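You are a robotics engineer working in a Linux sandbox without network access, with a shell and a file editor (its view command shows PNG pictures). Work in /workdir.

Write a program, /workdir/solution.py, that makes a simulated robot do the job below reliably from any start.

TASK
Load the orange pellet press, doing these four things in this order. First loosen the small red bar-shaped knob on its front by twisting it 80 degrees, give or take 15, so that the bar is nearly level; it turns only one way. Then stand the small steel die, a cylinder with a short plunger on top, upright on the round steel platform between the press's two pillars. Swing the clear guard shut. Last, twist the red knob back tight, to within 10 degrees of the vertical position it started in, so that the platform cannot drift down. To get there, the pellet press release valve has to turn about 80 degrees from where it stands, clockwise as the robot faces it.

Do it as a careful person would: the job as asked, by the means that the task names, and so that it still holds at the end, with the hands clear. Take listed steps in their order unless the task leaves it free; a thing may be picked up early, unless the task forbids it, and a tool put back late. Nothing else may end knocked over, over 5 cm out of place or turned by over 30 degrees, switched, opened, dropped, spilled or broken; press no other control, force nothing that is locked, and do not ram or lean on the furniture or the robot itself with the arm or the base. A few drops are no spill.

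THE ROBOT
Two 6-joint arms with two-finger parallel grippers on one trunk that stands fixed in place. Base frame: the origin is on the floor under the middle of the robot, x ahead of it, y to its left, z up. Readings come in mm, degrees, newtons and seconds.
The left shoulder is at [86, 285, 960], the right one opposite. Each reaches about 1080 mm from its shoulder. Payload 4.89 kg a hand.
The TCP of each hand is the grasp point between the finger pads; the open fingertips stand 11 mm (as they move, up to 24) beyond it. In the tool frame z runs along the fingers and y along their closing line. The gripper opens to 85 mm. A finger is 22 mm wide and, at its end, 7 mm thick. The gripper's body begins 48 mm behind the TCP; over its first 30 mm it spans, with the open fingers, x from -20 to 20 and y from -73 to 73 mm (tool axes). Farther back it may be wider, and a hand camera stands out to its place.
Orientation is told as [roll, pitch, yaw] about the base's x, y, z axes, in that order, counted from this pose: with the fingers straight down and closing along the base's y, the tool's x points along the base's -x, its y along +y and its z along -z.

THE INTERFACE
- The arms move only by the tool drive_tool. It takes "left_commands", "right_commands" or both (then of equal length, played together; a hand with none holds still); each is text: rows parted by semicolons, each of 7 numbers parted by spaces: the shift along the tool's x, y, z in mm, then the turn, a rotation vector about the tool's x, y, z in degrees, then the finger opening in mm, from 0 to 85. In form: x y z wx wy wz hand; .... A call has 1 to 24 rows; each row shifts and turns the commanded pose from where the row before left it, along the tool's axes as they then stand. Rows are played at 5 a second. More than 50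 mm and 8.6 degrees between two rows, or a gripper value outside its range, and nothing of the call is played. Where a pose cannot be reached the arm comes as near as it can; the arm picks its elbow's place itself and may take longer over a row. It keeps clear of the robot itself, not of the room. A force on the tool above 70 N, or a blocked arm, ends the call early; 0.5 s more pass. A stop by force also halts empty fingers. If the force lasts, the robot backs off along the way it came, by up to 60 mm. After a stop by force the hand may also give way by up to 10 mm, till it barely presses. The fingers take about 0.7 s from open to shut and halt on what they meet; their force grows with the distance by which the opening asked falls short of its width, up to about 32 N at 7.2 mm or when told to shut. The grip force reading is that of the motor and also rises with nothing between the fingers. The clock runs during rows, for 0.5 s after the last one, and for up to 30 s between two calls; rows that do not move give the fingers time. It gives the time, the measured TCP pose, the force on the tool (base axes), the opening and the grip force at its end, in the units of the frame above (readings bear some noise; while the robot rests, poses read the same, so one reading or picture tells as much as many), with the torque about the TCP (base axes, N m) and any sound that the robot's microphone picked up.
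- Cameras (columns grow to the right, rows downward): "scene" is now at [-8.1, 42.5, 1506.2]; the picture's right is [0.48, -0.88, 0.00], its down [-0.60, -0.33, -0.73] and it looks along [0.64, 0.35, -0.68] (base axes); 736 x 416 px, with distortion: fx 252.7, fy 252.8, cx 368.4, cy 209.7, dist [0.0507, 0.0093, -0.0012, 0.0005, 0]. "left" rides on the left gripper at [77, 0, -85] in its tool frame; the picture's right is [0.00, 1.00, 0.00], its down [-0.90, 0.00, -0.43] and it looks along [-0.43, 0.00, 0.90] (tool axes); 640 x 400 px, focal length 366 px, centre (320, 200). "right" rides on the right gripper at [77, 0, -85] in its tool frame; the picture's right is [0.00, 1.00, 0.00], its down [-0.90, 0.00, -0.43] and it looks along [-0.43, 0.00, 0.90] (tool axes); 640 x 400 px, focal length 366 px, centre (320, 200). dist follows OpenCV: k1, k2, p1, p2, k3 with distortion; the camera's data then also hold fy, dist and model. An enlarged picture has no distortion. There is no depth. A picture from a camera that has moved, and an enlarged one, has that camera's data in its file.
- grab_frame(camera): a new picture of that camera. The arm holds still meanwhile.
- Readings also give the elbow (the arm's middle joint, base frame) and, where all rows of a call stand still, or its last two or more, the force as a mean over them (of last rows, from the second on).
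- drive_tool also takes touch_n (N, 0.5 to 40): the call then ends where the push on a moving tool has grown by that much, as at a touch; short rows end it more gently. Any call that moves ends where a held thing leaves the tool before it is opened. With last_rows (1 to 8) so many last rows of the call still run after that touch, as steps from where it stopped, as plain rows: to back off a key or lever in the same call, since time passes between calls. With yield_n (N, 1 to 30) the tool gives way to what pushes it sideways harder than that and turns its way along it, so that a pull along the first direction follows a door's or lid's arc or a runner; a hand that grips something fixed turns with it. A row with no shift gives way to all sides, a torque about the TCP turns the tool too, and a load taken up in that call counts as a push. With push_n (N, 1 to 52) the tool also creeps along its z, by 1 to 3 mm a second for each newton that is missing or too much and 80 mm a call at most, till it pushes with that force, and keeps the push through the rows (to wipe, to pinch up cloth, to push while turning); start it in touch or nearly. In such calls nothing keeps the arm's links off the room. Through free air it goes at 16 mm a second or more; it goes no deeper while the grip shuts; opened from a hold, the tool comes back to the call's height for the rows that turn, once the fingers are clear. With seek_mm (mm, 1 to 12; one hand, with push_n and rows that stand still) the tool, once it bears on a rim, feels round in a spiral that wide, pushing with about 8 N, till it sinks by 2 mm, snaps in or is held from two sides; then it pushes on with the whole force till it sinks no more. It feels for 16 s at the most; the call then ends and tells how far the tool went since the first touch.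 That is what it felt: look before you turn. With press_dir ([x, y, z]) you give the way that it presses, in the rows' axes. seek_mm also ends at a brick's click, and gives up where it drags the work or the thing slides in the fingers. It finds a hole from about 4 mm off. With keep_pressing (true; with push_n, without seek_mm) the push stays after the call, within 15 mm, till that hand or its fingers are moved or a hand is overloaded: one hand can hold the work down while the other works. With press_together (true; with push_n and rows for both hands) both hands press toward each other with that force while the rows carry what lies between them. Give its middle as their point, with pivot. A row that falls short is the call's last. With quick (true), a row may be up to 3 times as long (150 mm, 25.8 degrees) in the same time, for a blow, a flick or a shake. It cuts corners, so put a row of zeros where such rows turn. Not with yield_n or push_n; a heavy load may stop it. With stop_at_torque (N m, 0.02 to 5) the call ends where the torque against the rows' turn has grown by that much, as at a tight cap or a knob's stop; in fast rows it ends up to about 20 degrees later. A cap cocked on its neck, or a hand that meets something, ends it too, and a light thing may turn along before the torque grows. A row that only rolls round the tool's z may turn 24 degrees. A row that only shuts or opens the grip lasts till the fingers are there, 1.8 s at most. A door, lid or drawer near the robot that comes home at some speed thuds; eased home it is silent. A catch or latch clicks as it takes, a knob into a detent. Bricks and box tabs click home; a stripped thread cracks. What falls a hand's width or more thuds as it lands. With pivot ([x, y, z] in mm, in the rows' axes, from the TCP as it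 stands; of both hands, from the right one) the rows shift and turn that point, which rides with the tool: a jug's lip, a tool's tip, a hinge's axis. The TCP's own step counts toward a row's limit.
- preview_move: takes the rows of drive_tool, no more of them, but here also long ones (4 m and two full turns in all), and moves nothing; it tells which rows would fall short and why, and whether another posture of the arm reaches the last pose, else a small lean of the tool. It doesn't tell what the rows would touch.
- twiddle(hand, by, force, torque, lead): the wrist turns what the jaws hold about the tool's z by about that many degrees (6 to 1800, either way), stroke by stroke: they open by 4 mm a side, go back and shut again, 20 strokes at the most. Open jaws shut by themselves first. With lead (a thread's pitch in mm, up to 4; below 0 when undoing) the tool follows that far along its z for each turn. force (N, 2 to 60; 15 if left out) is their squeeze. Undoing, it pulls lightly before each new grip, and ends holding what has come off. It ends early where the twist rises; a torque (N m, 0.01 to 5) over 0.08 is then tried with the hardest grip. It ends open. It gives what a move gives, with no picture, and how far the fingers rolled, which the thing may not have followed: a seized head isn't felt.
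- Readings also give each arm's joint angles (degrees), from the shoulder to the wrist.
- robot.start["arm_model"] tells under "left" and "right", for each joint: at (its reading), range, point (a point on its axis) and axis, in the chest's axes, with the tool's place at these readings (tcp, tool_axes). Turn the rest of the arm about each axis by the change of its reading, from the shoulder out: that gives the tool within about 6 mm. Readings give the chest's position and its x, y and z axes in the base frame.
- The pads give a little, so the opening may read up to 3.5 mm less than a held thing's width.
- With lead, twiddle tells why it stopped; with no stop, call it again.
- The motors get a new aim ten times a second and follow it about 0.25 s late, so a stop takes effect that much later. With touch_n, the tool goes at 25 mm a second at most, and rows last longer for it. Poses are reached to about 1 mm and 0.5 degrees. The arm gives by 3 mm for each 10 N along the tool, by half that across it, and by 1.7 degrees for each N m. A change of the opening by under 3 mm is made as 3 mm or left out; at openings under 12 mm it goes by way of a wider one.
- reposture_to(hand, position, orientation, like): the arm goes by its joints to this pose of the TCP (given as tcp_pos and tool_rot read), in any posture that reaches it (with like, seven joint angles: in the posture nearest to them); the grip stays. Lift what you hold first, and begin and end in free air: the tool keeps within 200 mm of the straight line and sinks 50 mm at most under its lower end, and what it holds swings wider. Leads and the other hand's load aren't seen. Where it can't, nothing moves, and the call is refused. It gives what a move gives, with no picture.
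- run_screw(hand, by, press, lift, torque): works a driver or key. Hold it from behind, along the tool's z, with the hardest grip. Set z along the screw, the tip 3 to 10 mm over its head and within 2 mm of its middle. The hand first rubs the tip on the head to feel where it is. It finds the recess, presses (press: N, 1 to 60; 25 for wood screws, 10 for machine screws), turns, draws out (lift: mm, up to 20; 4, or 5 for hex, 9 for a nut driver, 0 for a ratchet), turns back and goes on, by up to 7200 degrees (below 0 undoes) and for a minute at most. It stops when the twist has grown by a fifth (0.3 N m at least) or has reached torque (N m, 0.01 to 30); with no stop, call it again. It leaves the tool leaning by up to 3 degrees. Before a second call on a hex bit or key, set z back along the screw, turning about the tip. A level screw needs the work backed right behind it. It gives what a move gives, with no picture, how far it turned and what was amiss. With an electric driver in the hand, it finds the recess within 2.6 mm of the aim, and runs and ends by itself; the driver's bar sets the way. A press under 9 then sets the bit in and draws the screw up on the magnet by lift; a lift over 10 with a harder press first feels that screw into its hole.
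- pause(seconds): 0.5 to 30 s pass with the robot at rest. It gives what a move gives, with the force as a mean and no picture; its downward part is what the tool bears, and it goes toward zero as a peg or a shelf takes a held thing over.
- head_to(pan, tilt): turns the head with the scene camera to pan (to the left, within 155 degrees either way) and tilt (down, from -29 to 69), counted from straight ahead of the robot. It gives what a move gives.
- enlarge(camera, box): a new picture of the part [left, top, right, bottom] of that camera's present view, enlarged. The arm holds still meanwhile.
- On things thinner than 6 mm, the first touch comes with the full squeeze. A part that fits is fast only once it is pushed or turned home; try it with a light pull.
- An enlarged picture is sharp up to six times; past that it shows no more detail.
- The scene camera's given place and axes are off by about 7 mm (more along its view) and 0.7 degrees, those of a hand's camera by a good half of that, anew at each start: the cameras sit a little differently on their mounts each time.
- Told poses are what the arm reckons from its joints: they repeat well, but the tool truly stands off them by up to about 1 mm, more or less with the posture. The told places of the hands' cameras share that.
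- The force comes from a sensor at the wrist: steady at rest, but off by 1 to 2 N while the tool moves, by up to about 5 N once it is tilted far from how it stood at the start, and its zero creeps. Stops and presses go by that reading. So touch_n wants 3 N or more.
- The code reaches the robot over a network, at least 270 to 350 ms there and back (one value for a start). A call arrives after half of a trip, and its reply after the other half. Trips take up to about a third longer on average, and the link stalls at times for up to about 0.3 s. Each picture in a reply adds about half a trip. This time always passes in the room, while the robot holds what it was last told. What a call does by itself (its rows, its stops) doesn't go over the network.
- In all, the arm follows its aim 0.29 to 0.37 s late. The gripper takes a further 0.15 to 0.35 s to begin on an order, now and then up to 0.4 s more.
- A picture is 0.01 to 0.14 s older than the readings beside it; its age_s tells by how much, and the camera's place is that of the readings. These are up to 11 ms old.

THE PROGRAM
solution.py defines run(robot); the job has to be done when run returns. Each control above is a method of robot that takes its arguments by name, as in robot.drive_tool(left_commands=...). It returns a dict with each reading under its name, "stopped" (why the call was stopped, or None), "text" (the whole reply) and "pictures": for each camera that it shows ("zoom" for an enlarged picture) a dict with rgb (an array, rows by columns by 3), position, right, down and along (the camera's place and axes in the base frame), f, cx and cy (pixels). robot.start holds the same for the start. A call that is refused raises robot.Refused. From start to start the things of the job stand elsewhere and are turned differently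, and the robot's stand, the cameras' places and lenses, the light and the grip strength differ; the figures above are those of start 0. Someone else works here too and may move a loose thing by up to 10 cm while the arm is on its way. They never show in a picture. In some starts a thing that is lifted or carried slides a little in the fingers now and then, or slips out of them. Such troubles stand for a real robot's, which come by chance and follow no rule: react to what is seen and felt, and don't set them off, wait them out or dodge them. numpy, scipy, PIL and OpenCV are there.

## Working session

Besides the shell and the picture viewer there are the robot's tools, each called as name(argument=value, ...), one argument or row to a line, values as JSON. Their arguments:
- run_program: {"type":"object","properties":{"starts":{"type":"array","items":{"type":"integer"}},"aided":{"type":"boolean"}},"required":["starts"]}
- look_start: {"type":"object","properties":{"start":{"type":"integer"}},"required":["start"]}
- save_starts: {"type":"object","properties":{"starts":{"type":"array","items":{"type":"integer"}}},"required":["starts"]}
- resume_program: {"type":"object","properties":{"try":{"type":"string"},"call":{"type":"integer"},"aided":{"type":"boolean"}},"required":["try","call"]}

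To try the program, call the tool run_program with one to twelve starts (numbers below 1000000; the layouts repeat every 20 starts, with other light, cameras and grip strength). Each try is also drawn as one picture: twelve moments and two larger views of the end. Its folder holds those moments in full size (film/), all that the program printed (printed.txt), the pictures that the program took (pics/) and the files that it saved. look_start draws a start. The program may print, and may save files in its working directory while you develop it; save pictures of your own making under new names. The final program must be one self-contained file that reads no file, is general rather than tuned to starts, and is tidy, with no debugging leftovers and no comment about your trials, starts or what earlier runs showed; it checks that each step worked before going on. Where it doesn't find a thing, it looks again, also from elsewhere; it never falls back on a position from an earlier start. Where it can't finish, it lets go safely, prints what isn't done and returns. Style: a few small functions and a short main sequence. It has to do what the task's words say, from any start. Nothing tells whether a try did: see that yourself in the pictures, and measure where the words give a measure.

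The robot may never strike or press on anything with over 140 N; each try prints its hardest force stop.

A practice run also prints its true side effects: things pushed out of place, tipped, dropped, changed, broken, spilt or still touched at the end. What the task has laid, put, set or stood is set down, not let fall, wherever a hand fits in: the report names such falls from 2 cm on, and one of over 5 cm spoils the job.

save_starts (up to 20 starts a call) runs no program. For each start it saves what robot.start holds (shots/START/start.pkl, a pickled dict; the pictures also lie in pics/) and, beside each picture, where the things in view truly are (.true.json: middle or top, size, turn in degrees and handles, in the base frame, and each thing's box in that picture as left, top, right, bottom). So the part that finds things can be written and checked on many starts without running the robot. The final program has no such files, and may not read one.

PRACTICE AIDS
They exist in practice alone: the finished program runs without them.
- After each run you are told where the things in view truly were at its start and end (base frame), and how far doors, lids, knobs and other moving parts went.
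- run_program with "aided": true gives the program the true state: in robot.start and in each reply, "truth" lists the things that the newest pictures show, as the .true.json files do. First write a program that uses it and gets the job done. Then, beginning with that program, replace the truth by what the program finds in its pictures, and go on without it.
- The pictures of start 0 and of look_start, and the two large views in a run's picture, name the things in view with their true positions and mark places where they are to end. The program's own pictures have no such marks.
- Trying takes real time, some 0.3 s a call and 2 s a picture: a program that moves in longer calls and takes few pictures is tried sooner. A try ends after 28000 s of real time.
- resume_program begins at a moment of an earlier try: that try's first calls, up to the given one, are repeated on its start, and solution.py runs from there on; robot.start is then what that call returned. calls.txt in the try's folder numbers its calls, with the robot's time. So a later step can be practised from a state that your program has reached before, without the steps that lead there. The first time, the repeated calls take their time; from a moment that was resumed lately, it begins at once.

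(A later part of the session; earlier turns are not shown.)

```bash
    """Plan the next leg of the die's way: onto the platform if one grip allows it, else to a stopover."""
    dips, headings = np.array([8, 12, 16, 20, 25, 30, 40, 50, 60, 70]), np.arange(-100, 101, 10)
    arms = list(itertools.product(SIDE, (-1, 1)))
    places = [die, PLATFORM, *STOPOVERS]
    costs = np.array([[grips_at(cell, place, *arm, dips, headings) for arm in arms] for place in places])
    best = costs.min(-1)
    legs = (best[:, None] + best[None]).min((2, 3)) + 1
    onward = legs[:, 1].copy()
    onward[1] = 0
    onward[2:] = np.minimum(onward[2:], (legs[2:, 2:] + onward[2:]).min(1))
    totals = best[0] + best + onward[:, None, None]
    totals[[0] + [i for i in range(2, len(places)) if norm(places[i] - die) < 30]] = np.inf
    for choice in np.argsort(totals, axis=None)[:8]:
        place, arm, dip = np.unravel_index(choice, totals.shape)
        if totals[place, arm, dip] >= BLOCKED:
            break
        ends = [headings[costs[i, arm, dip].argmin()] for i in (0, place)]
        try:
            way = carry_way(cell, *arms[arm], dips[dip], np.append(clear_of(die), ends[0]),
                            np.append(clear_of(places[place]), ends[1]))
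        except Trouble:
            continue
        return Carry(*arms[arm], dips[dip], ends, places[place], way)
    raise Trouble("no grip takes the die any nearer to the platform")


def note_die(cell, die):
    cell.things["die"] = shift(*die), (-30, -30, 0), (30, 30, PLUNGER_TOP)


def held_die(cell, hand, dip):
    """Where the die's foot is in the hand, as the camera sees it now."""
    expected = (cell.tool(hand) @ inv(holding(np.zeros(3), 0, dip)))[:3, 3]
    steps = np.arange(-20, 13, 2)
    offsets = apply(cell.tool(hand) @ inv(aim(0, dip)), np.column_stack(grid(steps + 4, [-3, 0, 3], steps)))
    die = locate_die(take(cell, hand), expected + offsets - cell.tool(hand)[:3, 3], (4, 4, 4))
    if not 50 < cell.now[f"{hand}_grip_width"] < 60:
        raise Trouble("the die is no longer in the fingers")
    return expected if die is None else die


def touch_down(cell, hand, depth):
    """Lower the die until it bears on what is under it."""
    if not cell.drive(hand, [shift(z=-depth) @ cell.tool(hand)], step=1.0, touch_n=4):
        raise Trouble("nothing was felt under the die")


def set_down(cell, hand, dip, target):
    """Stand the held die on the target. Under the anvil there is little room, so the platform's rim is felt first."""
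    on_platform = target[2] > PRESS_TOP + 10
    over = target + ([-44, 0, 9] if on_platform else [0, 0, 9])
    offset = over - held_die(cell, hand, dip)
    cell.move(hand, [shift(z=max(offset[2], 0)) @ cell.tool(hand), shift(*offset) @ cell.tool(hand)], step=12)
    touch_down(cell, hand, 22)
    if on_platform:
        inward = target[:2] - held_die(cell, hand, dip)[:2]
        raised = shift(z=3.5) @ cell.tool(hand)
        cell.move(hand, [raised], step=2)
        cell.move(hand, [shift(*inward) @ raised], step=3, touch_n=8)
        touch_down(cell, hand, 10)


def move_die(cell, die):
    """One leg of the die's way. Returns where the die is then seen, or None if the hand's camera has lost it."""
    note_die(cell, die)
    plan = plan_carry(cell, die)
    hand = plan.hand
    survey(cell, hand)
    rest(cell, but=hand)
    grasp = holding(die, plan.headings[0], plan.dip)
    travel(cell, hand, solve_joints(hand, plan.flip, cell.press[hand] @ grasp @ shift(z=-STAND_OFF)))
    cell.grip(hand, 80)
    seen = standing_die(take(cell, hand), die, 140)
    if seen is None or norm(seen - die) > 6:
        return seen
    grasp = holding(seen, plan.headings[0], plan.dip)
    try:
        cell.move(hand, [grasp @ shift(z=-55)], step=20)
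        cell.move(hand, [grasp], step=5, touch_n=6)
        between = standing_die(take(cell, hand), seen, 20)
        if between is None or norm(between - seen) > 6:
            raise Trouble("the die is not between the fingers")
        width = cell.grip(hand, 0)
        if not 50 < width < 60:
            raise Trouble(f"the fingers shut to {width} mm, not on the die")
        cell.move(hand, [shift(z=3) @ cell.tool(hand), *plan.way], step=22, turn=6)
        set_down(cell, hand, plan.dip, plan.target)
    except Trouble as trouble:
        print(f"Looking for the die again: {trouble}")
    cell.grip(hand, 80)
    here = cell.tool(hand)
    cell.move(hand, [here @ shift(z=-STAND_OFF)], step=20)
    return standing_die(take(cell, hand), here[:3, 3], 140)


def load_die(cell):
    die = None
    for _ in range(14):
        if die is None:
            cell.things.pop("die", None)
            die = find_die(cell)
        die = move_die(cell, die)
        if die is not None and norm(die - PLATFORM) < 7:
            note_die(cell, die)
            return
    raise Trouble("the die does not get onto the platform")


# ---------------------------------------------------------------- the guard

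def guard_path(angles, dip, first, last):
    """Tool poses whose shut fingertips bear on the pane's outside, turning from one heading to another."""
    dip, first, last = (np.asarray(value)[..., None] for value in (dip, first, last))
    tips = (guard_pose(angles) @ [-11, -170, 1082, 1])[:, :3]
    return shift(*tips.T) @ aim(last + (first - last) * angles / GUARD_OPEN, dip) @ shift(z=4 - fingertip(0))


def read_guard(cell):
    for dips in ((30, 40), (15, 25), (50, 60)):
        picture = hand_view(cell, surveyed(cell), (-130, 20, 1040), (380, 450), np.arange(-30, 51, 10), dips)
        angle = read_angle(picture, guard_pose, np.arange(-2, 116, 0.5), GUARD_PANE, 0.5, 6, 0.2)
        if angle is not None:
            note_guard(cell, angle)
            return angle
    raise Trouble("the guard is not seen")


def push_guard(cell, start, force):
    """Swing the guard round with the shut fingertips and press it home."""
    dip, first, last = grid((30, 40, 50, 60), np.arange(-80, -29, 10), np.arange(-30, 31, 10))
    arcs = guard_path(np.linspace(start + 20, 4, 17), dip, first, last)
    paths = np.concatenate([shift(z=60) @ arcs[:, :1], arcs], 1)
    plan = choose(cell, paths, 0, dip / 100 + np.abs(last) / 100, skip=["guard"])
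    hand, path = plan.hand, paths[plan.index]
    survey(cell, hand)
    rest(cell, but=hand)
    cell.grip(hand, 0)
    travel(cell, hand, plan.joints[0])
    try:
        cell.move(hand, path[1:], step=14, turn=4)
        cell.drive(hand, [shift(x=22) @ path[-1]], step=1.5, touch_n=force)
    finally:
        note_guard(cell, 0)
        cell.drive(hand, [shift(-50, 0, 50) @ cell.tool(hand)], step=20)


def shut_guard(cell):
    angle = read_guard(cell)
    for force in (10, 25, 40):
        try:
            push_guard(cell, angle, force)
        except Trouble as trouble:
            print(f"Trying the guard again: {trouble}")
        angle = read_guard(cell)
        if angle < 2:
            return
    raise Trouble(f"the guard stays {angle} degrees open")


# ---------------------------------------------------------------- the job

def run(robot):
    cell = Cell(robot)
    cell.valve = VALVE_TIGHT
    steps = [("find the press", lambda: find_press(cell)),
             ("loosen the valve", lambda: set_valve(cell, VALVE_LOOSE, 8)),
             ("stand the die on the platform", lambda: load_die(cell)),
             ("shut the guard", lambda: shut_guard(cell)),
             ("tighten the valve", lambda: set_valve(cell, VALVE_TIGHT, 4)),
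             ("clear the hands", lambda: rest(cell))]
    for done, (name, step) in enumerate(steps):
        try:
            step()
        except Trouble as trouble:
            print(f"Stopped: {trouble}. Not done: {', '.join(name for name, _ in steps[done:])}.")
            return
    print("The press is loaded.")
EOF
cat > hooks.py <<'EOF'


# ---- development hooks
import pickle, time, sys, traceback
np.set_printoptions(precision=1, suppress=True, linewidth=250)
_LOG = []; _PICS = []; _T = {}
def _log(*a): _LOG.append(" ".join(str(x) for x in a))
def _wrap(name, show=lambda a, r: r):
    f = globals()[name]
    def g(*a, **k):
        t = time.process_time()
        try: r = f(*a, **k)
        except Trouble as e: _log("  !", name, "TROUBLE", e); raise
        _log("  >", name, show(a, r), f"cpu {time.process_time() - t:.1f}"); return r
    globals()[name] = g
def _pp(T): return np.r_[T[:2, 3], np.degrees(np.arctan2(T[1, 0], T[0, 0]))].round(2).tolist()
_wrap("fit_press", lambda a, r: (r, a[1][0].camera, r and _pp(a[0].press[a[1][0].camera]), r and a[0].mount[a[1][0].camera][:3, 3]))
_wrap("choose", lambda a, r: (round(r.cost, 2), r.hand, r.flip, int(r.index), r.joints[0]))
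_wrap("plan_carry", lambda a, r: (a[1], r.hand, r.flip, int(r.dip), [int(h) for h in r.headings], r.target, len(r.way)))
_wrap("locate_die"); _wrap("read_angle"); _wrap("held_die"); _wrap("route", lambda a, r: (len(r), round(a[3](r).max(), 2)))
_match = Picture.match
def _m(s, o, p, b):
    r = _match(s, o, p, b); _T["last"] = r.max(); _T["top"] = max(_T.get("top", 0), r.max()); return r
Picture.match = _m
_l0 = _log
def _log(*a):
    if len(a) > 1 and a[1] in ("fit_press", "locate_die", "read_angle"): a = a + (f"score last {_T.get('last', 0):.2f} top {_T.get('top', 0):.2f}",); _T.clear()
    _l0(*a)
_call = Cell.call
def _c(s, control, **k):
    r = _call(s, control, **k); n = s.now
    if control == "drive_tool":
        h = "left" if "left_commands" in k else "right"; T = s.tool(h)
        extra = [l for l in r["text"].split("\n") if not l.startswith(("time", "left", "right", "chest", "head", "truth"))]
        _log(f"{n['time']:.1f} {h[0]} x{k[h + '_commands'].count(';') + 1}", {a: b for a, b in k.items() if "commands" not in a} or "", T[:3, 3], "F", s.force(h), "T", n[h + "_torque"], "w", n[h + "_grip_width"], n[h + "_finger_force"], r["stopped"] or "", extra or "")
    elif "pictures" in r and r["pictures"]:
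        cam = k["camera"]; data = list(r["pictures"].values())[0]
        _PICS.append(dict(camera=cam, data={**data, "rgb": cv2.imencode(".png", data["rgb"])[1]}, press=s.press.get(cam), mount=s.mount.get(cam), truth=r.get("truth"), where=[f.name for f in traceback.extract_stack()][-7:], now={a: b for a, b in n.items() if a not in ("pictures", "text", "arm_model")}))
        tr = r.get("truth") or []; tr = tr["things"] if isinstance(tr, dict) else tr; out = {}
        for t in tr:
            if t["name"] == "filled pellet die" and cam in s.press: out["die"] = (apply(inv(s.press[cam]), np.array([t["centre"]]))[0] - [0, 0, 22], t.get("tilt"))
            if t["name"].endswith(("valve", "guard")): out[t["name"][-5:]] = t["now"]
        _log(f"{n['time']:.1f} pic#{len(_PICS) - 1} {cam}", out or "")
    return r
Cell.call = _c
_run = run
def run(robot):
    try: _run(robot)
    finally:
        open("log.txt", "w").write("\n".join(_LOG) + "\n"); pickle.dump(_PICS, open("pics.pkl", "wb"))
EOF
cat > build.sh <<'EOF'
#!/bin/bash
cd /workdir/dev; cat p0_head.py p1_geometry.py p2_arm.py p3_vision.py p4_steps.py > prog.py
if [ "$1" = final ]; then cp prog.py ../solution.py; else cat prog.py hooks.py > ../solution.py; fi
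EOF
chmod +x build.sh; ./build.sh
cat > fake.py <<'EOF'
"""kinematic stand-in for offline planning tests"""
import sys, pickle, json, time
from prog import *
import prog
np.set_printoptions(precision=1, suppress=True, linewidth=220)
def truth(i):
    t={x['name']:x for x in json.load(open(f'/workdir/shots/{i}/pics/000_scene.true.json'))['things']}
    r=t['pellet press ram']; P=shift(*r['top'][:2])@spin(Z,r['yaw']+90)
    d=apply(inv(P),np.array([t['filled pellet die']['centre']]))[0]; d[2]=850
    return P,d
class R:
    class Refused(Exception): pass
def make(i,P=None):
    r=R(); r.start=pickle.load(open(f'/workdir/shots/{i}/start.pkl','rb')); c=Cell(r)
    P0,d=truth(i); P=P0 if P is None else P
    c.press={k:P for k in('left','right','scene')}
    c.things['valve']=valve_pose(0),(-10,-24,-24),(26,24,24); note_guard(c,110)
    c.things['jar']=shift(-200,-500,850),(-46,-46,0),(46,46,120)
    return c,d
def setq(c,h,q): c.now[f'{h}_joint angles']=np.insert(q,2,0)
EOF
cat > t_plan.py <<'EOF'
from fake import *
c,d=make(0)
for h in SIDE:
    T=link_poses(h,c.joints(h))[-1]; print(T[:3,3],solve_joints(h,1,T),c.joints(h),np.abs(inv(c.press[h])@T-c.tool(h)).max())
print(aim(0,0)[:3,:3],HAND_CAMERA[:3,2])
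for i in map(int,sys.argv[1:]):
    c,d=make(i); t=time.time()
    for h in ('right','left'):
        w=route(c.rng,np.linspace(c.joints(h),REST,4),JOINT_STEP,lambda q:c.risk(h,q,85)); s=(len(w),round(c.risk(h,w,85).max(),1)); setq(c,h,REST)
    lean, slant, roll = grid((10, 20, 30, 40, 50, 60), (4, 7, 10), (0, 180))
    arcs = valve_path(np.linspace(0,80, 9), lean, slant, roll)
    paths = np.concatenate([arcs[:, :1] @ shift(z=[-70, -35]), arcs, arcs[:, -1:] @ shift(z=[-35, -70])], 1)
    try: p=choose(c,paths,30,lean/40,skip=['valve']); v=f'{p.hand[0]}{p.flip} {lean[p.index]},{slant[p.index]},{roll[p.index]} c{p.cost:.1f}'
    except Trouble as e: v='NONE'
    dip, first, last = grid((30, 40, 50, 60), np.arange(-80, -29, 10), np.arange(-30, 31, 10))
    arcs = guard_path(np.linspace(130, 4, 17), dip, first, last); paths = np.concatenate([shift(z=60) @ arcs[:, :1], arcs], 1)
    try: p=choose(c,paths,0,dip/100+np.abs(last)/100,skip=['guard']); g=f'{p.hand[0]}{p.flip} {dip[p.index]},{first[p.index]},{last[p.index]} c{p.cost:.1f}'
    except Trouble as e: g='NONE'
    legs=[]
    for k in range(4):
        try: p=plan_carry(c,d)
        except Trouble: legs.append('NONE'); break
        cs=[grips_at(c,pl,p.hand,p.flip,[p.dip],[h])[0,0] for pl,h in zip((d,p.target),p.headings)]
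        legs.append(f'{p.hand[0]}{p.flip} d{p.dip} h{p.headings[0]},{p.headings[1]} ->{p.target[:2]} c{cs[0]:.1f},{cs[1]:.1f} n{len(p.way)}'); d=p.target.astype(float)
        if d[2]==998: break
    print(i,s,'| V',v,'| G',g,'|',' ; '.join(legs),f'{time.time()-t:.0f}s',flush=True)
EOF
export OMP_NUM_THREADS=1; python3 t_plan.py $(seq 0 19)
```

```text
[ 432.8  356.6 1219.9] [-11.1 -17.3  93.1  75.8  90.  -11. ] [-11.1 -17.3  93.1  75.8  90.  -11. ] 0.5899154465425909
[ 387.4  -13.2 1265.9] [36.3  4.5 67.  71.4 90.  36.3] [36.3  4.5 67.  71.4 90.  36.3] 0.4008721022298687
[[ 0. -0.  1.]
 [ 0. -1. -0.]
 [ 1.  0. -0.]] [-0.4  0.   0.9]
0 (37, np.float64(0.0)) | V l-1 10,10,0 c2.5 | G l-1 30,-30,0 c0.5 | r-1 d25 h30,40 ->[ -88 -155] c2.2,1.0 n33 ; l-1 d16 h0,0 ->[0 0] c1.1,1.9 n11 23s
1 (37, np.float64(0.0)) | V l-1 50,10,0 c3.5 | G l1 40,-30,0 c0.7 | l1 d50 h-90,-20 ->[ -88 -100] c2.1,1.1 n44 ; l-1 d16 h20,0 ->[0 0] c1.1,1.9 n10 1sTraceback (most recent call last):
  File "/workdir/dev/t_plan.py", line 7, in <module>
    c,d=make(i); t=time.time()
        ~~~~^^^
  File "/workdir/dev/fake.py", line 15, in make
    P0,d=truth(i); P=P0 if P is None else P
         ~~~~~^^^
  File "/workdir/dev/fake.py", line 8, in truth
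    r=t['pellet press ram']; P=shift(*r['top'][:2])@spin(Z,r['yaw']+90)
                                      ~^^^^^^^
KeyError: 'top'
```

```bash
cd /workdir/dev; ls -la; cat p0_head.py p1_geometry.py p2_arm.py
```

```text
total 164
drwxr-xr-x 2 agent agent  4096 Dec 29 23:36 .
drwxr-xr-x 7 agent agent  4096 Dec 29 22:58 ..
-rwxr-xr-x 1 agent agent   204 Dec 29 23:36 build.sh
-rw-r--r-- 1 agent agent  1223 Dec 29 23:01 e1.py
-rw-r--r-- 1 agent agent  1706 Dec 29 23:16 e2.py
-rw-r--r-- 1 agent agent  1715 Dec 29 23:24 e3.py
-rw-r--r-- 1 agent agent   925 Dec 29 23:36 fake.py
-rw-r--r-- 1 agent agent  1183 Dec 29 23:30 fit1.pkl
-rw-r--r-- 1 agent agent  3172 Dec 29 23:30 fit1.py
-rw-r--r-- 1 agent agent  2510 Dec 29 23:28 fitdev.py
-rw-r--r-- 1 agent agent   776 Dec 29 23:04 geo.py
-rw-r--r-- 1 agent agent  3086 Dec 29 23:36 hooks.py
-rw-r--r-- 1 agent agent  4137 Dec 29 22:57 lib.py
-rw-r--r-- 1 agent agent   559 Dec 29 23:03 mont.py
-rw-r--r-- 1 agent agent  1201 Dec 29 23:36 p0_head.py
-rw-r--r-- 1 agent agent  1256 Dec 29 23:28 p1_geometry.py
-rw-r--r-- 1 agent agent 13605 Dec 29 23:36 p2_arm.py
-rw-r--r-- 1 agent agent 15523 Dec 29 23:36 p3_vision.py
-rw-r--r-- 1 agent agent 12795 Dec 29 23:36 p4_steps.py
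-rw-r--r-- 1 agent agent 44380 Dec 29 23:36 prog.py
-rw-r--r-- 1 agent agent  1793 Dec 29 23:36 t_plan.py
"""Load the pellet press: loosen the valve, stand the die on the platform, shut the guard, tighten the valve.

Lengths are in mm and angles in degrees. Poses are 4x4 matrices in the press frame: its origin is on
the floor under the platform, x leads into the press, y to its left and z up. The press is found in
the pictures; the sizes below describe it, the fixed furniture round it, the die and the robot.
"""
import itertools
from collections import namedtuple

import cv2
import numpy as np
from numpy.linalg import inv, norm
from scipy.spatial.transform import Rotation

X, Y, Z = 0, 1, 2
SIDE = {"left": 1, "right": -1}

BENCH_TOP, PRESS_TOP, PLATFORM_TOP = 850, 970, 998
BODY = (-130, -200, BENCH_TOP), (130, 130, PRESS_TOP)
BEAM = (-40, -120, 1110), (70, 120, 1160)
BENCH = (-320, -2500, 0), (400, 300, BENCH_TOP)
MILL = (-100, -1050, BENCH_TOP), (100, -530, 965)
VALVE_AT, VALVE_BAR = (-156, -60, 910), ((-8, -6, -22), (8, 6, 22))
HINGE_AT, GUARD_PANE = (-72, 113, 0), ((-3, -226, 975), (3, 0, 1105))
VALVE_LOOSE, VALVE_TIGHT, GUARD_OPEN = 80, 0, 110
DIE_RADIUS, DIE_HEIGHT, PLUNGER_RADIUS, PLUNGER_TOP = 28, 45, 12.5, 70


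class Trouble(Exception):
    """A step did not go as planned."""


# ---------------------------------------------------------------- poses

def shift(x=0.0, y=0.0, z=0.0):
    """Translations as 4x4 matrices; the arguments may be arrays."""
    step = np.stack(np.broadcast_arrays(x, y, z), -1)
    pose = np.tile(np.eye(4), step.shape[:-1] + (1, 1))
    pose[..., :3, 3] = step
    return pose


def spin(axis, degrees):
    """Turns about the axis X, Y or Z as 4x4 matrices; the angle may be an array."""
    angle = np.radians(degrees)
    pose = np.tile(np.eye(4), np.shape(angle) + (1, 1))
    i, j = (axis + 1) % 3, (axis + 2) % 3
    pose[..., i, i] = pose[..., j, j] = np.cos(angle)
    pose[..., j, i], pose[..., i, j] = np.sin(angle), -np.sin(angle)
    return pose


def rigid(position, rotation_vector):
    pose = shift(*position)
    pose[:3, :3] = Rotation.from_rotvec(rotation_vector, degrees=True).as_matrix()
    return pose


def apply(pose, points):
    return points @ np.swapaxes(pose[..., :3, :3], -1, -2) + pose[..., None, :3, 3]


def unit(vectors):
    return vectors / np.linalg.norm(vectors, axis=-1, keepdims=True)


def grid(*ranges):
    """One flat array for each range, together holding every combination."""
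    return [values.ravel() for values in np.meshgrid(*ranges, indexing="ij")]


# ---------------------------------------------------------------- the arms

FINGERS_DOWN = spin(Y, 180)
FINGERS_AHEAD = spin(Y, -90) @ spin(X, 180)
HAND_CAMERA = shift(77, 0, -85) @ spin(Y, -25.5)
JOINT_LOW = np.array([-167, -92, 5, -63, -167, -172])
JOINT_HIGH = np.array([167, 109, 161, 270, 167, 172])
JOINT_STEP = np.array([2.5, 2.5, 3.5, 6.0, 6.0, 7.0])
REST = np.array([-10.0, -25.0, 95.0, -30.0, -90.0, 0.0])


def aim(heading, dip):
    """The tool's axes with the fingers along a heading, dipped below level, and the camera on top."""
    return spin(Z, heading) @ spin(Y, dip) @ FINGERS_AHEAD


def link_poses(hand, joints):
    """Base-frame poses of the shoulder, upper arm, forearm, wrist and tool."""
    side, q = SIDE[hand], np.moveaxis(joints, -1, 0)
    shoulder = shift(60, 420 * side, 960) @ spin(Z, -side * q[0])
    upper = shoulder @ spin(Y, q[1])
    fore = upper @ shift(z=425) @ spin(Y, q[2])
    wrist = fore @ shift(0, -134 * side, 392) @ spin(Y, -q[3])
    tool = wrist @ shift(x=100) @ spin(X, side * (q[4] - 90)) @ spin(Z, side * q[5]) @ shift(z=-242) @ FINGERS_DOWN
    return shoulder, upper, fore, wrist, tool


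def solve_joints(hand, flip, pose):
    """Joint angles for base-frame tool poses, with the wrist flipped to +1 or -1; NaN where out of reach."""
    side, along = SIDE[hand], pose[..., :3, 2]
    centre = pose[..., :3, 3] - 242 * along - [60, 420 * side, 960]
    with np.errstate(invalid="ignore", divide="ignore"):
        heading = np.arctan2(centre[..., 1], centre[..., 0]) + side * np.arcsin(134 / norm(centre[..., :2], axis=-1))
        to_plane = spin(Z, -np.degrees(heading))[..., :3, :3]
        centre, along, tool_x = (np.einsum("...ij,...j", to_plane, v) for v in (centre, along, pose[..., :3, 0]))
        pitch = np.arctan2(-flip * along[..., 0], -flip * along[..., 2])
        link = np.stack([np.cos(pitch), 0 * pitch, -np.sin(pitch)], -1)
        out, _, up = np.moveaxis(centre - 100 * link, -1, 0)
        elbow = np.arccos((out ** 2 + up ** 2 - 425 ** 2 - 392 ** 2) / (2 * 425 * 392))
        lift = np.arctan2(out, up) - np.arctan2(392 * np.sin(elbow), 425 + 392 * np.cos(elbow))
        bend = flip * np.arccos(np.clip(-side * along[..., 1], -1, 1))
        roll = np.arctan2(side * (tool_x * np.cross(along, link)).sum(-1), -(tool_x * link).sum(-1))
        joints = np.degrees(np.stack([-side * heading, lift, elbow, lift + elbow - pitch, bend, roll], -1))
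        joints[..., 3] = (joints[..., 3] + 76) % 360 - 76
    return joints


def fingertip(opening):
    """How far the fingertips stand beyond the TCP."""
    return np.sqrt(57.15 ** 2 - (opening / 2 - 4.8) ** 2) - 32.5


def arm_balls(hand, joints, opening):
    """Balls (x, y, z, radius) in the base frame that cover the shoulder and upper arm, the forearm, and the rest."""
    inward, half, tip = -SIDE[hand], opening / 2, fingertip(opening)
    finger = [(7, half + 3.5, tip - 4, 4), (6, half + 6, tip - 25, 7), (6, half + 22, tip - 46, 9),
              (6, 54 + opening / 9, -63 - opening / 5.5, 9)]
    links = (
        [(0, 0, -110, 75), (0, 0, 10, 70), (0, 70 * inward, 0, 70)],
        [(0, 140 * inward, z, 72 if z in (0, 425) else 58) for z in np.linspace(0, 425, 7)],
        [(0, 0, 0, 68), (0, 70 * inward, 0, 68), (0, -20 * inward, 392, 47), (0, 70 * inward, 392, 45)]
        + [(0, 7 * inward, z, 46) for z in np.linspace(80, 392, 8)],
        [(x, 0, 0, 47) for x in (-22, 40)],
        [(0, 0, z, 44) for z in (-264, -225)] + [(0, 0, z, 39) for z in (-185, -150, -115)]
        + [(0, 0, -70, 25), (80, 0, -92, 20)] + [(-50, y, z, 6) for y in (-10, 10) for z in (-80, -108)]
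        + [(i * x, j * y, z, r) for x, y, z, r in finger for i in (1, -1) for j in (1, -1)])
    balls = []
    for pose, link in zip(link_poses(hand, joints), map(np.array, links)):
        centres = apply(pose, link[:, :3])
        balls.append(np.concatenate([centres, np.broadcast_to(link[:, 3:], centres.shape[:-1] + (1,))], -1))
    return np.concatenate(balls[:2], -2), balls[2], np.concatenate(balls[3:], -2)


def gaps_to_balls(balls, others):
    a, b = balls[..., :3], others[..., :3]
    squared = (a * a).sum(-1)[..., :, None] + (b * b).sum(-1)[..., None, :] - 2 * a @ np.swapaxes(b, -1, -2)
    return (np.sqrt(np.abs(squared)) - others[..., None, :, 3]).min(-1) - balls[..., 3]


def gaps_to_boxes(balls, boxes):
    """Each ball's gap to the nearest of the boxes (pose, low corner, high corner)."""
    centres, nearest = balls[..., :3].reshape(-1, 3).T.astype(np.float32), np.inf
    for pose, low, high in boxes:
        into = inv(pose @ shift(*np.add(low, high) / 2)).astype(np.float32)
        outside = np.abs(into[:3, :3] @ centres + into[:3, 3:]) - np.subtract(high, low, dtype=np.float32)[:, None] / 2
        nearest = np.minimum(nearest, norm(np.maximum(outside, 0), axis=0) + np.minimum(outside.max(0), 0))
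    return nearest.reshape(balls.shape[:-1]) - balls[..., 3]


# ---------------------------------------------------------------- the robot and what it knows

TRUNK = [(np.eye(4), (-130, -600, 740), (165, 600, 797)), (np.eye(4), (-120, -30, 797), (-20, 30, 1450)),
         (np.eye(4), (-130, -110, 1430), (50, 110, 1620))]
FIXTURES = [(np.eye(4), low, high) for low, high in (
    BENCH, BODY, MILL,
    (BEAM[0], (70, 120, 1176)),                      # beam with its nuts
    ((4, 74, 970), (36, 106, 1110)),                 # pillars
    ((4, -106, 970), (36, -74, 1110)),
    ((-42, -42, 970), (42, 42, PLATFORM_TOP)),       # platform
    ((-22, -22, 1075), (22, 22, 1110)),              # anvil
    ((-165, 14, 866), (-130, 106, 958)),             # gauge
    ((-120, -1050, 850), (130, -800, 1010)),         # the mill's motor
    ((380, -2500, 0), (500, 1200, 2500)),            # wall
    ((180, -700, 1500), (400, 300, 2000)),           # shelf
    ((-700, 700, 0), (400, 1200, 2000)),             # cabinet
)] + [(shift(90, -170, 1015) @ spin(Y, -47), (-17, -17, -20), (17, 17, 385))]    # pump lever


def valve_pose(angle):
    return shift(*VALVE_AT) @ spin(X, angle)


def guard_pose(angle):
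    return shift(*HINGE_AT) @ spin(Z, -angle)


class Cell:
    """The robot, its latest readings, and what it has found out about the bench."""

    def __init__(self, robot):
        self.robot, self.now = robot, dict(robot.start)
        self.opening = dict.fromkeys(SIDE, 85.0)
        self.press = {}                 # camera or hand -> the press in the base frame, as it sees it
        self.mount = {}                 # camera -> how it truly sits, counted from its told pose
        self.things = {}                # name -> box of something that can move
        self.rng = np.random.default_rng(0)

    def call(self, control, **arguments):
        try:
            reply = getattr(self.robot, control)(**arguments)
        except self.robot.Refused as refusal:
            raise Trouble(f"{control} was refused: {refusal}") from refusal
        self.now.update(reply)
        return reply

    def joints(self, hand):
        return np.delete(self.now[f"{hand}_joint angles"], 2)

    def tool(self, hand):
        turned = Rotation.from_euler("xyz", self.now[f"{hand}_tool_rot"], degrees=True).as_rotvec(degrees=True)
        return inv(self.press[hand]) @ rigid(self.now[f"{hand}_tcp_pos"], turned) @ FINGERS_DOWN

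    def force(self, hand):
        return self.press[hand][:3, :3].T @ self.now[f"{hand}_contact_force"]

    def drive(self, hand, poses, step=45.0, turn=8.0, still=0, **options):
        """Move the tool straight through the poses; returns why it was stopped, or None."""
        rows, here = [], self.tool(hand)
        for there in poses:
            change = inv(here) @ there
            twist = Rotation.from_matrix(change[:3, :3]).as_rotvec(degrees=True)
            count = int(max(norm(change[:3, 3]) / step, norm(twist) / turn)) + 1
            for done in range(count):
                rows.append([*Rotation.from_rotvec(-twist * done / count, degrees=True).apply(change[:3, 3] / count),
                             *twist / count])
            here = there
        rows = [" ".join(f"{v:.3f}" for v in (*row, self.opening[hand])) for row in rows + [[0] * 6] * still]
        for first in range(0, len(rows), 24):
            commands = {f"{hand}_commands": ";".join(rows[first:first + 24])}
            stopped = self.call("drive_tool", **commands, **options)["stopped"]
            if stopped:
                return stopped
        return None

    def move(self, hand, poses, **options):
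        """Like drive, for moves that must not be stopped."""
        stopped = self.drive(hand, poses, **options)
        if stopped:
            raise Trouble(f"the {hand} hand was stopped: {stopped}")

    def grip(self, hand, opening):
        """Set the fingers; returns their width."""
        self.opening[hand] = opening
        self.drive(hand, [], still=3)
        return self.now[f"{hand}_grip_width"]

    def risk(self, hand, joints, opening, skip=(), load=None):
        """How near the postures come to any obstacle or limit: about 0 in the clear, over BLOCKED in touch.

        Things named in skip don't count; load is a ball, in the tool's frame, that the hand carries.
        """
        valid = ((joints > JOINT_LOW) & (joints < JOINT_HIGH)).all(-1)
        risk, joints = np.full(valid.shape, 10 * BLOCKED), joints[valid]
        if not len(joints):
            return risk
        upper, fore, lower = arm_balls(hand, joints, opening)
        if load is not None:
            centre = apply(link_poses(hand, joints)[-1], load[None, :3])
            lower = np.concatenate([lower, np.insert(centre, 3, load[3], -1)], -2)
        moving = np.concatenate([upper[:, 5:], fore, lower], -2)
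        other = "left" if hand == "right" else "right"
        boxes = FIXTURES + [box for name, box in self.things.items() if name not in skip]
        gaps = np.concatenate([
            gaps_to_boxes(moving, TRUNK + [(self.press[hand] @ pose, *size) for pose, *size in boxes]),
            gaps_to_balls(moving, np.concatenate(arm_balls(other, self.joints(other), 85))) - 20,
            gaps_to_balls(lower, upper) - 10,
            gaps_to_balls(lower[:, 7:], fore) - 10], -1)
        least = gaps.min(-1)
        risk[valid] = (np.exp(-np.maximum(gaps, 0) / 10).sum(-1) + np.exp(-joints[:, 2] / 10)
                       + np.where(least < 1, BLOCKED - least + 1, 0))
        return risk


# ---------------------------------------------------------------- planning

BLOCKED = 100.0
Plan = namedtuple("Plan", "cost hand flip index joints")


def path_costs(cell, hand, flip, paths, opening, skip=()):
    """The joints along each of the paths (options x poses) and its cost, which is BLOCKED or more if it won't do."""
    joints = solve_joints(hand, flip, cell.press[hand] @ paths)
    smooth = (np.abs(np.diff(joints, axis=1)) < 45).all((1, 2)) & np.isfinite(joints).all((1, 2))
    cost = np.full(len(paths), 10 * BLOCKED)
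    q = joints[smooth]
    near_singular = np.exp(-(90 - np.abs(np.abs(q[..., 4]) - 90)) / 8) * 8
    far = np.abs(q[:, 0] - cell.joints(hand)).max(-1) / 500
    cost[smooth] = (cell.risk(hand, q, opening, skip) + near_singular).max(1) + far
    return joints, cost


def choose(cell, paths, opening, bias=0.0, hands=tuple(SIDE), skip=()):
    """The hand, wrist flip and path with the most room."""
    plans = []
    for hand, flip in itertools.product(hands, (-1, 1)):
        joints, cost = path_costs(cell, hand, flip, paths, opening, skip)
        index = np.argmin(cost + bias)
        plans.append(Plan((cost + bias)[index], hand, flip, index, joints[index]))
    best = min(plans)
    if best.cost >= BLOCKED:
        raise Trouble("no hand has room to get there")
    return best


def route(rng, corners, step, risk_of):
    """Bend a line of corners until it is clear; returns states along it, at most about a step apart."""
    def trace(corners):
        return np.concatenate([corners[:1]] + [np.linspace(a, b, int(norm((b - a) / step)) + 2)[1:]
                                               for a, b in zip(corners, corners[1:])])

    def cost_of(corners):
        risks = risk_of(trace(corners))
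        return risks.sum() + 0.03 * len(risks), risks.max()

    enough = risk_of(corners[[0, -1]]).max() + 0.2
    cost, worst = cost_of(corners)
    for attempt in range(1200):
        if worst <= min(enough, BLOCKED) or (attempt > 300 and worst < BLOCKED):
            break
        bent = corners.copy()
        chosen = rng.random((len(corners) - 2, 1)) < 0.7
        bent[1:-1] += chosen * step * rng.normal(size=(rng.choice([1, len(chosen)]), len(step))) * rng.choice([1, 3, 8])
        new_cost, new_worst = cost_of(bent)
        if new_cost < cost:
            corners, cost, worst = bent, new_cost, new_worst
    if worst >= BLOCKED:
        raise Trouble("no clear way was found")
    return trace(corners)


def travel(cell, hand, goal):
    """Bring the empty hand to the joint angles, round whatever is in the way."""
    for _ in range(3):
        start = cell.joints(hand)
        if np.abs(start - goal).max() < 1.5:
            return
        way = route(cell.rng, np.linspace(start, goal, 4), JOINT_STEP,
                    lambda joints: cell.risk(hand, joints, cell.opening[hand]))
        cell.move(hand, inv(cell.press[hand]) @ link_poses(hand, way[1:])[-1])
        if np.abs(cell.joints(hand) - goal).max() < 6:
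            return
    raise Trouble(f"the {hand} arm does not get where it should")


def rest(cell, but=None):
    for hand in sorted(set(SIDE) - {but}, reverse=True):
        travel(cell, hand, REST)
```

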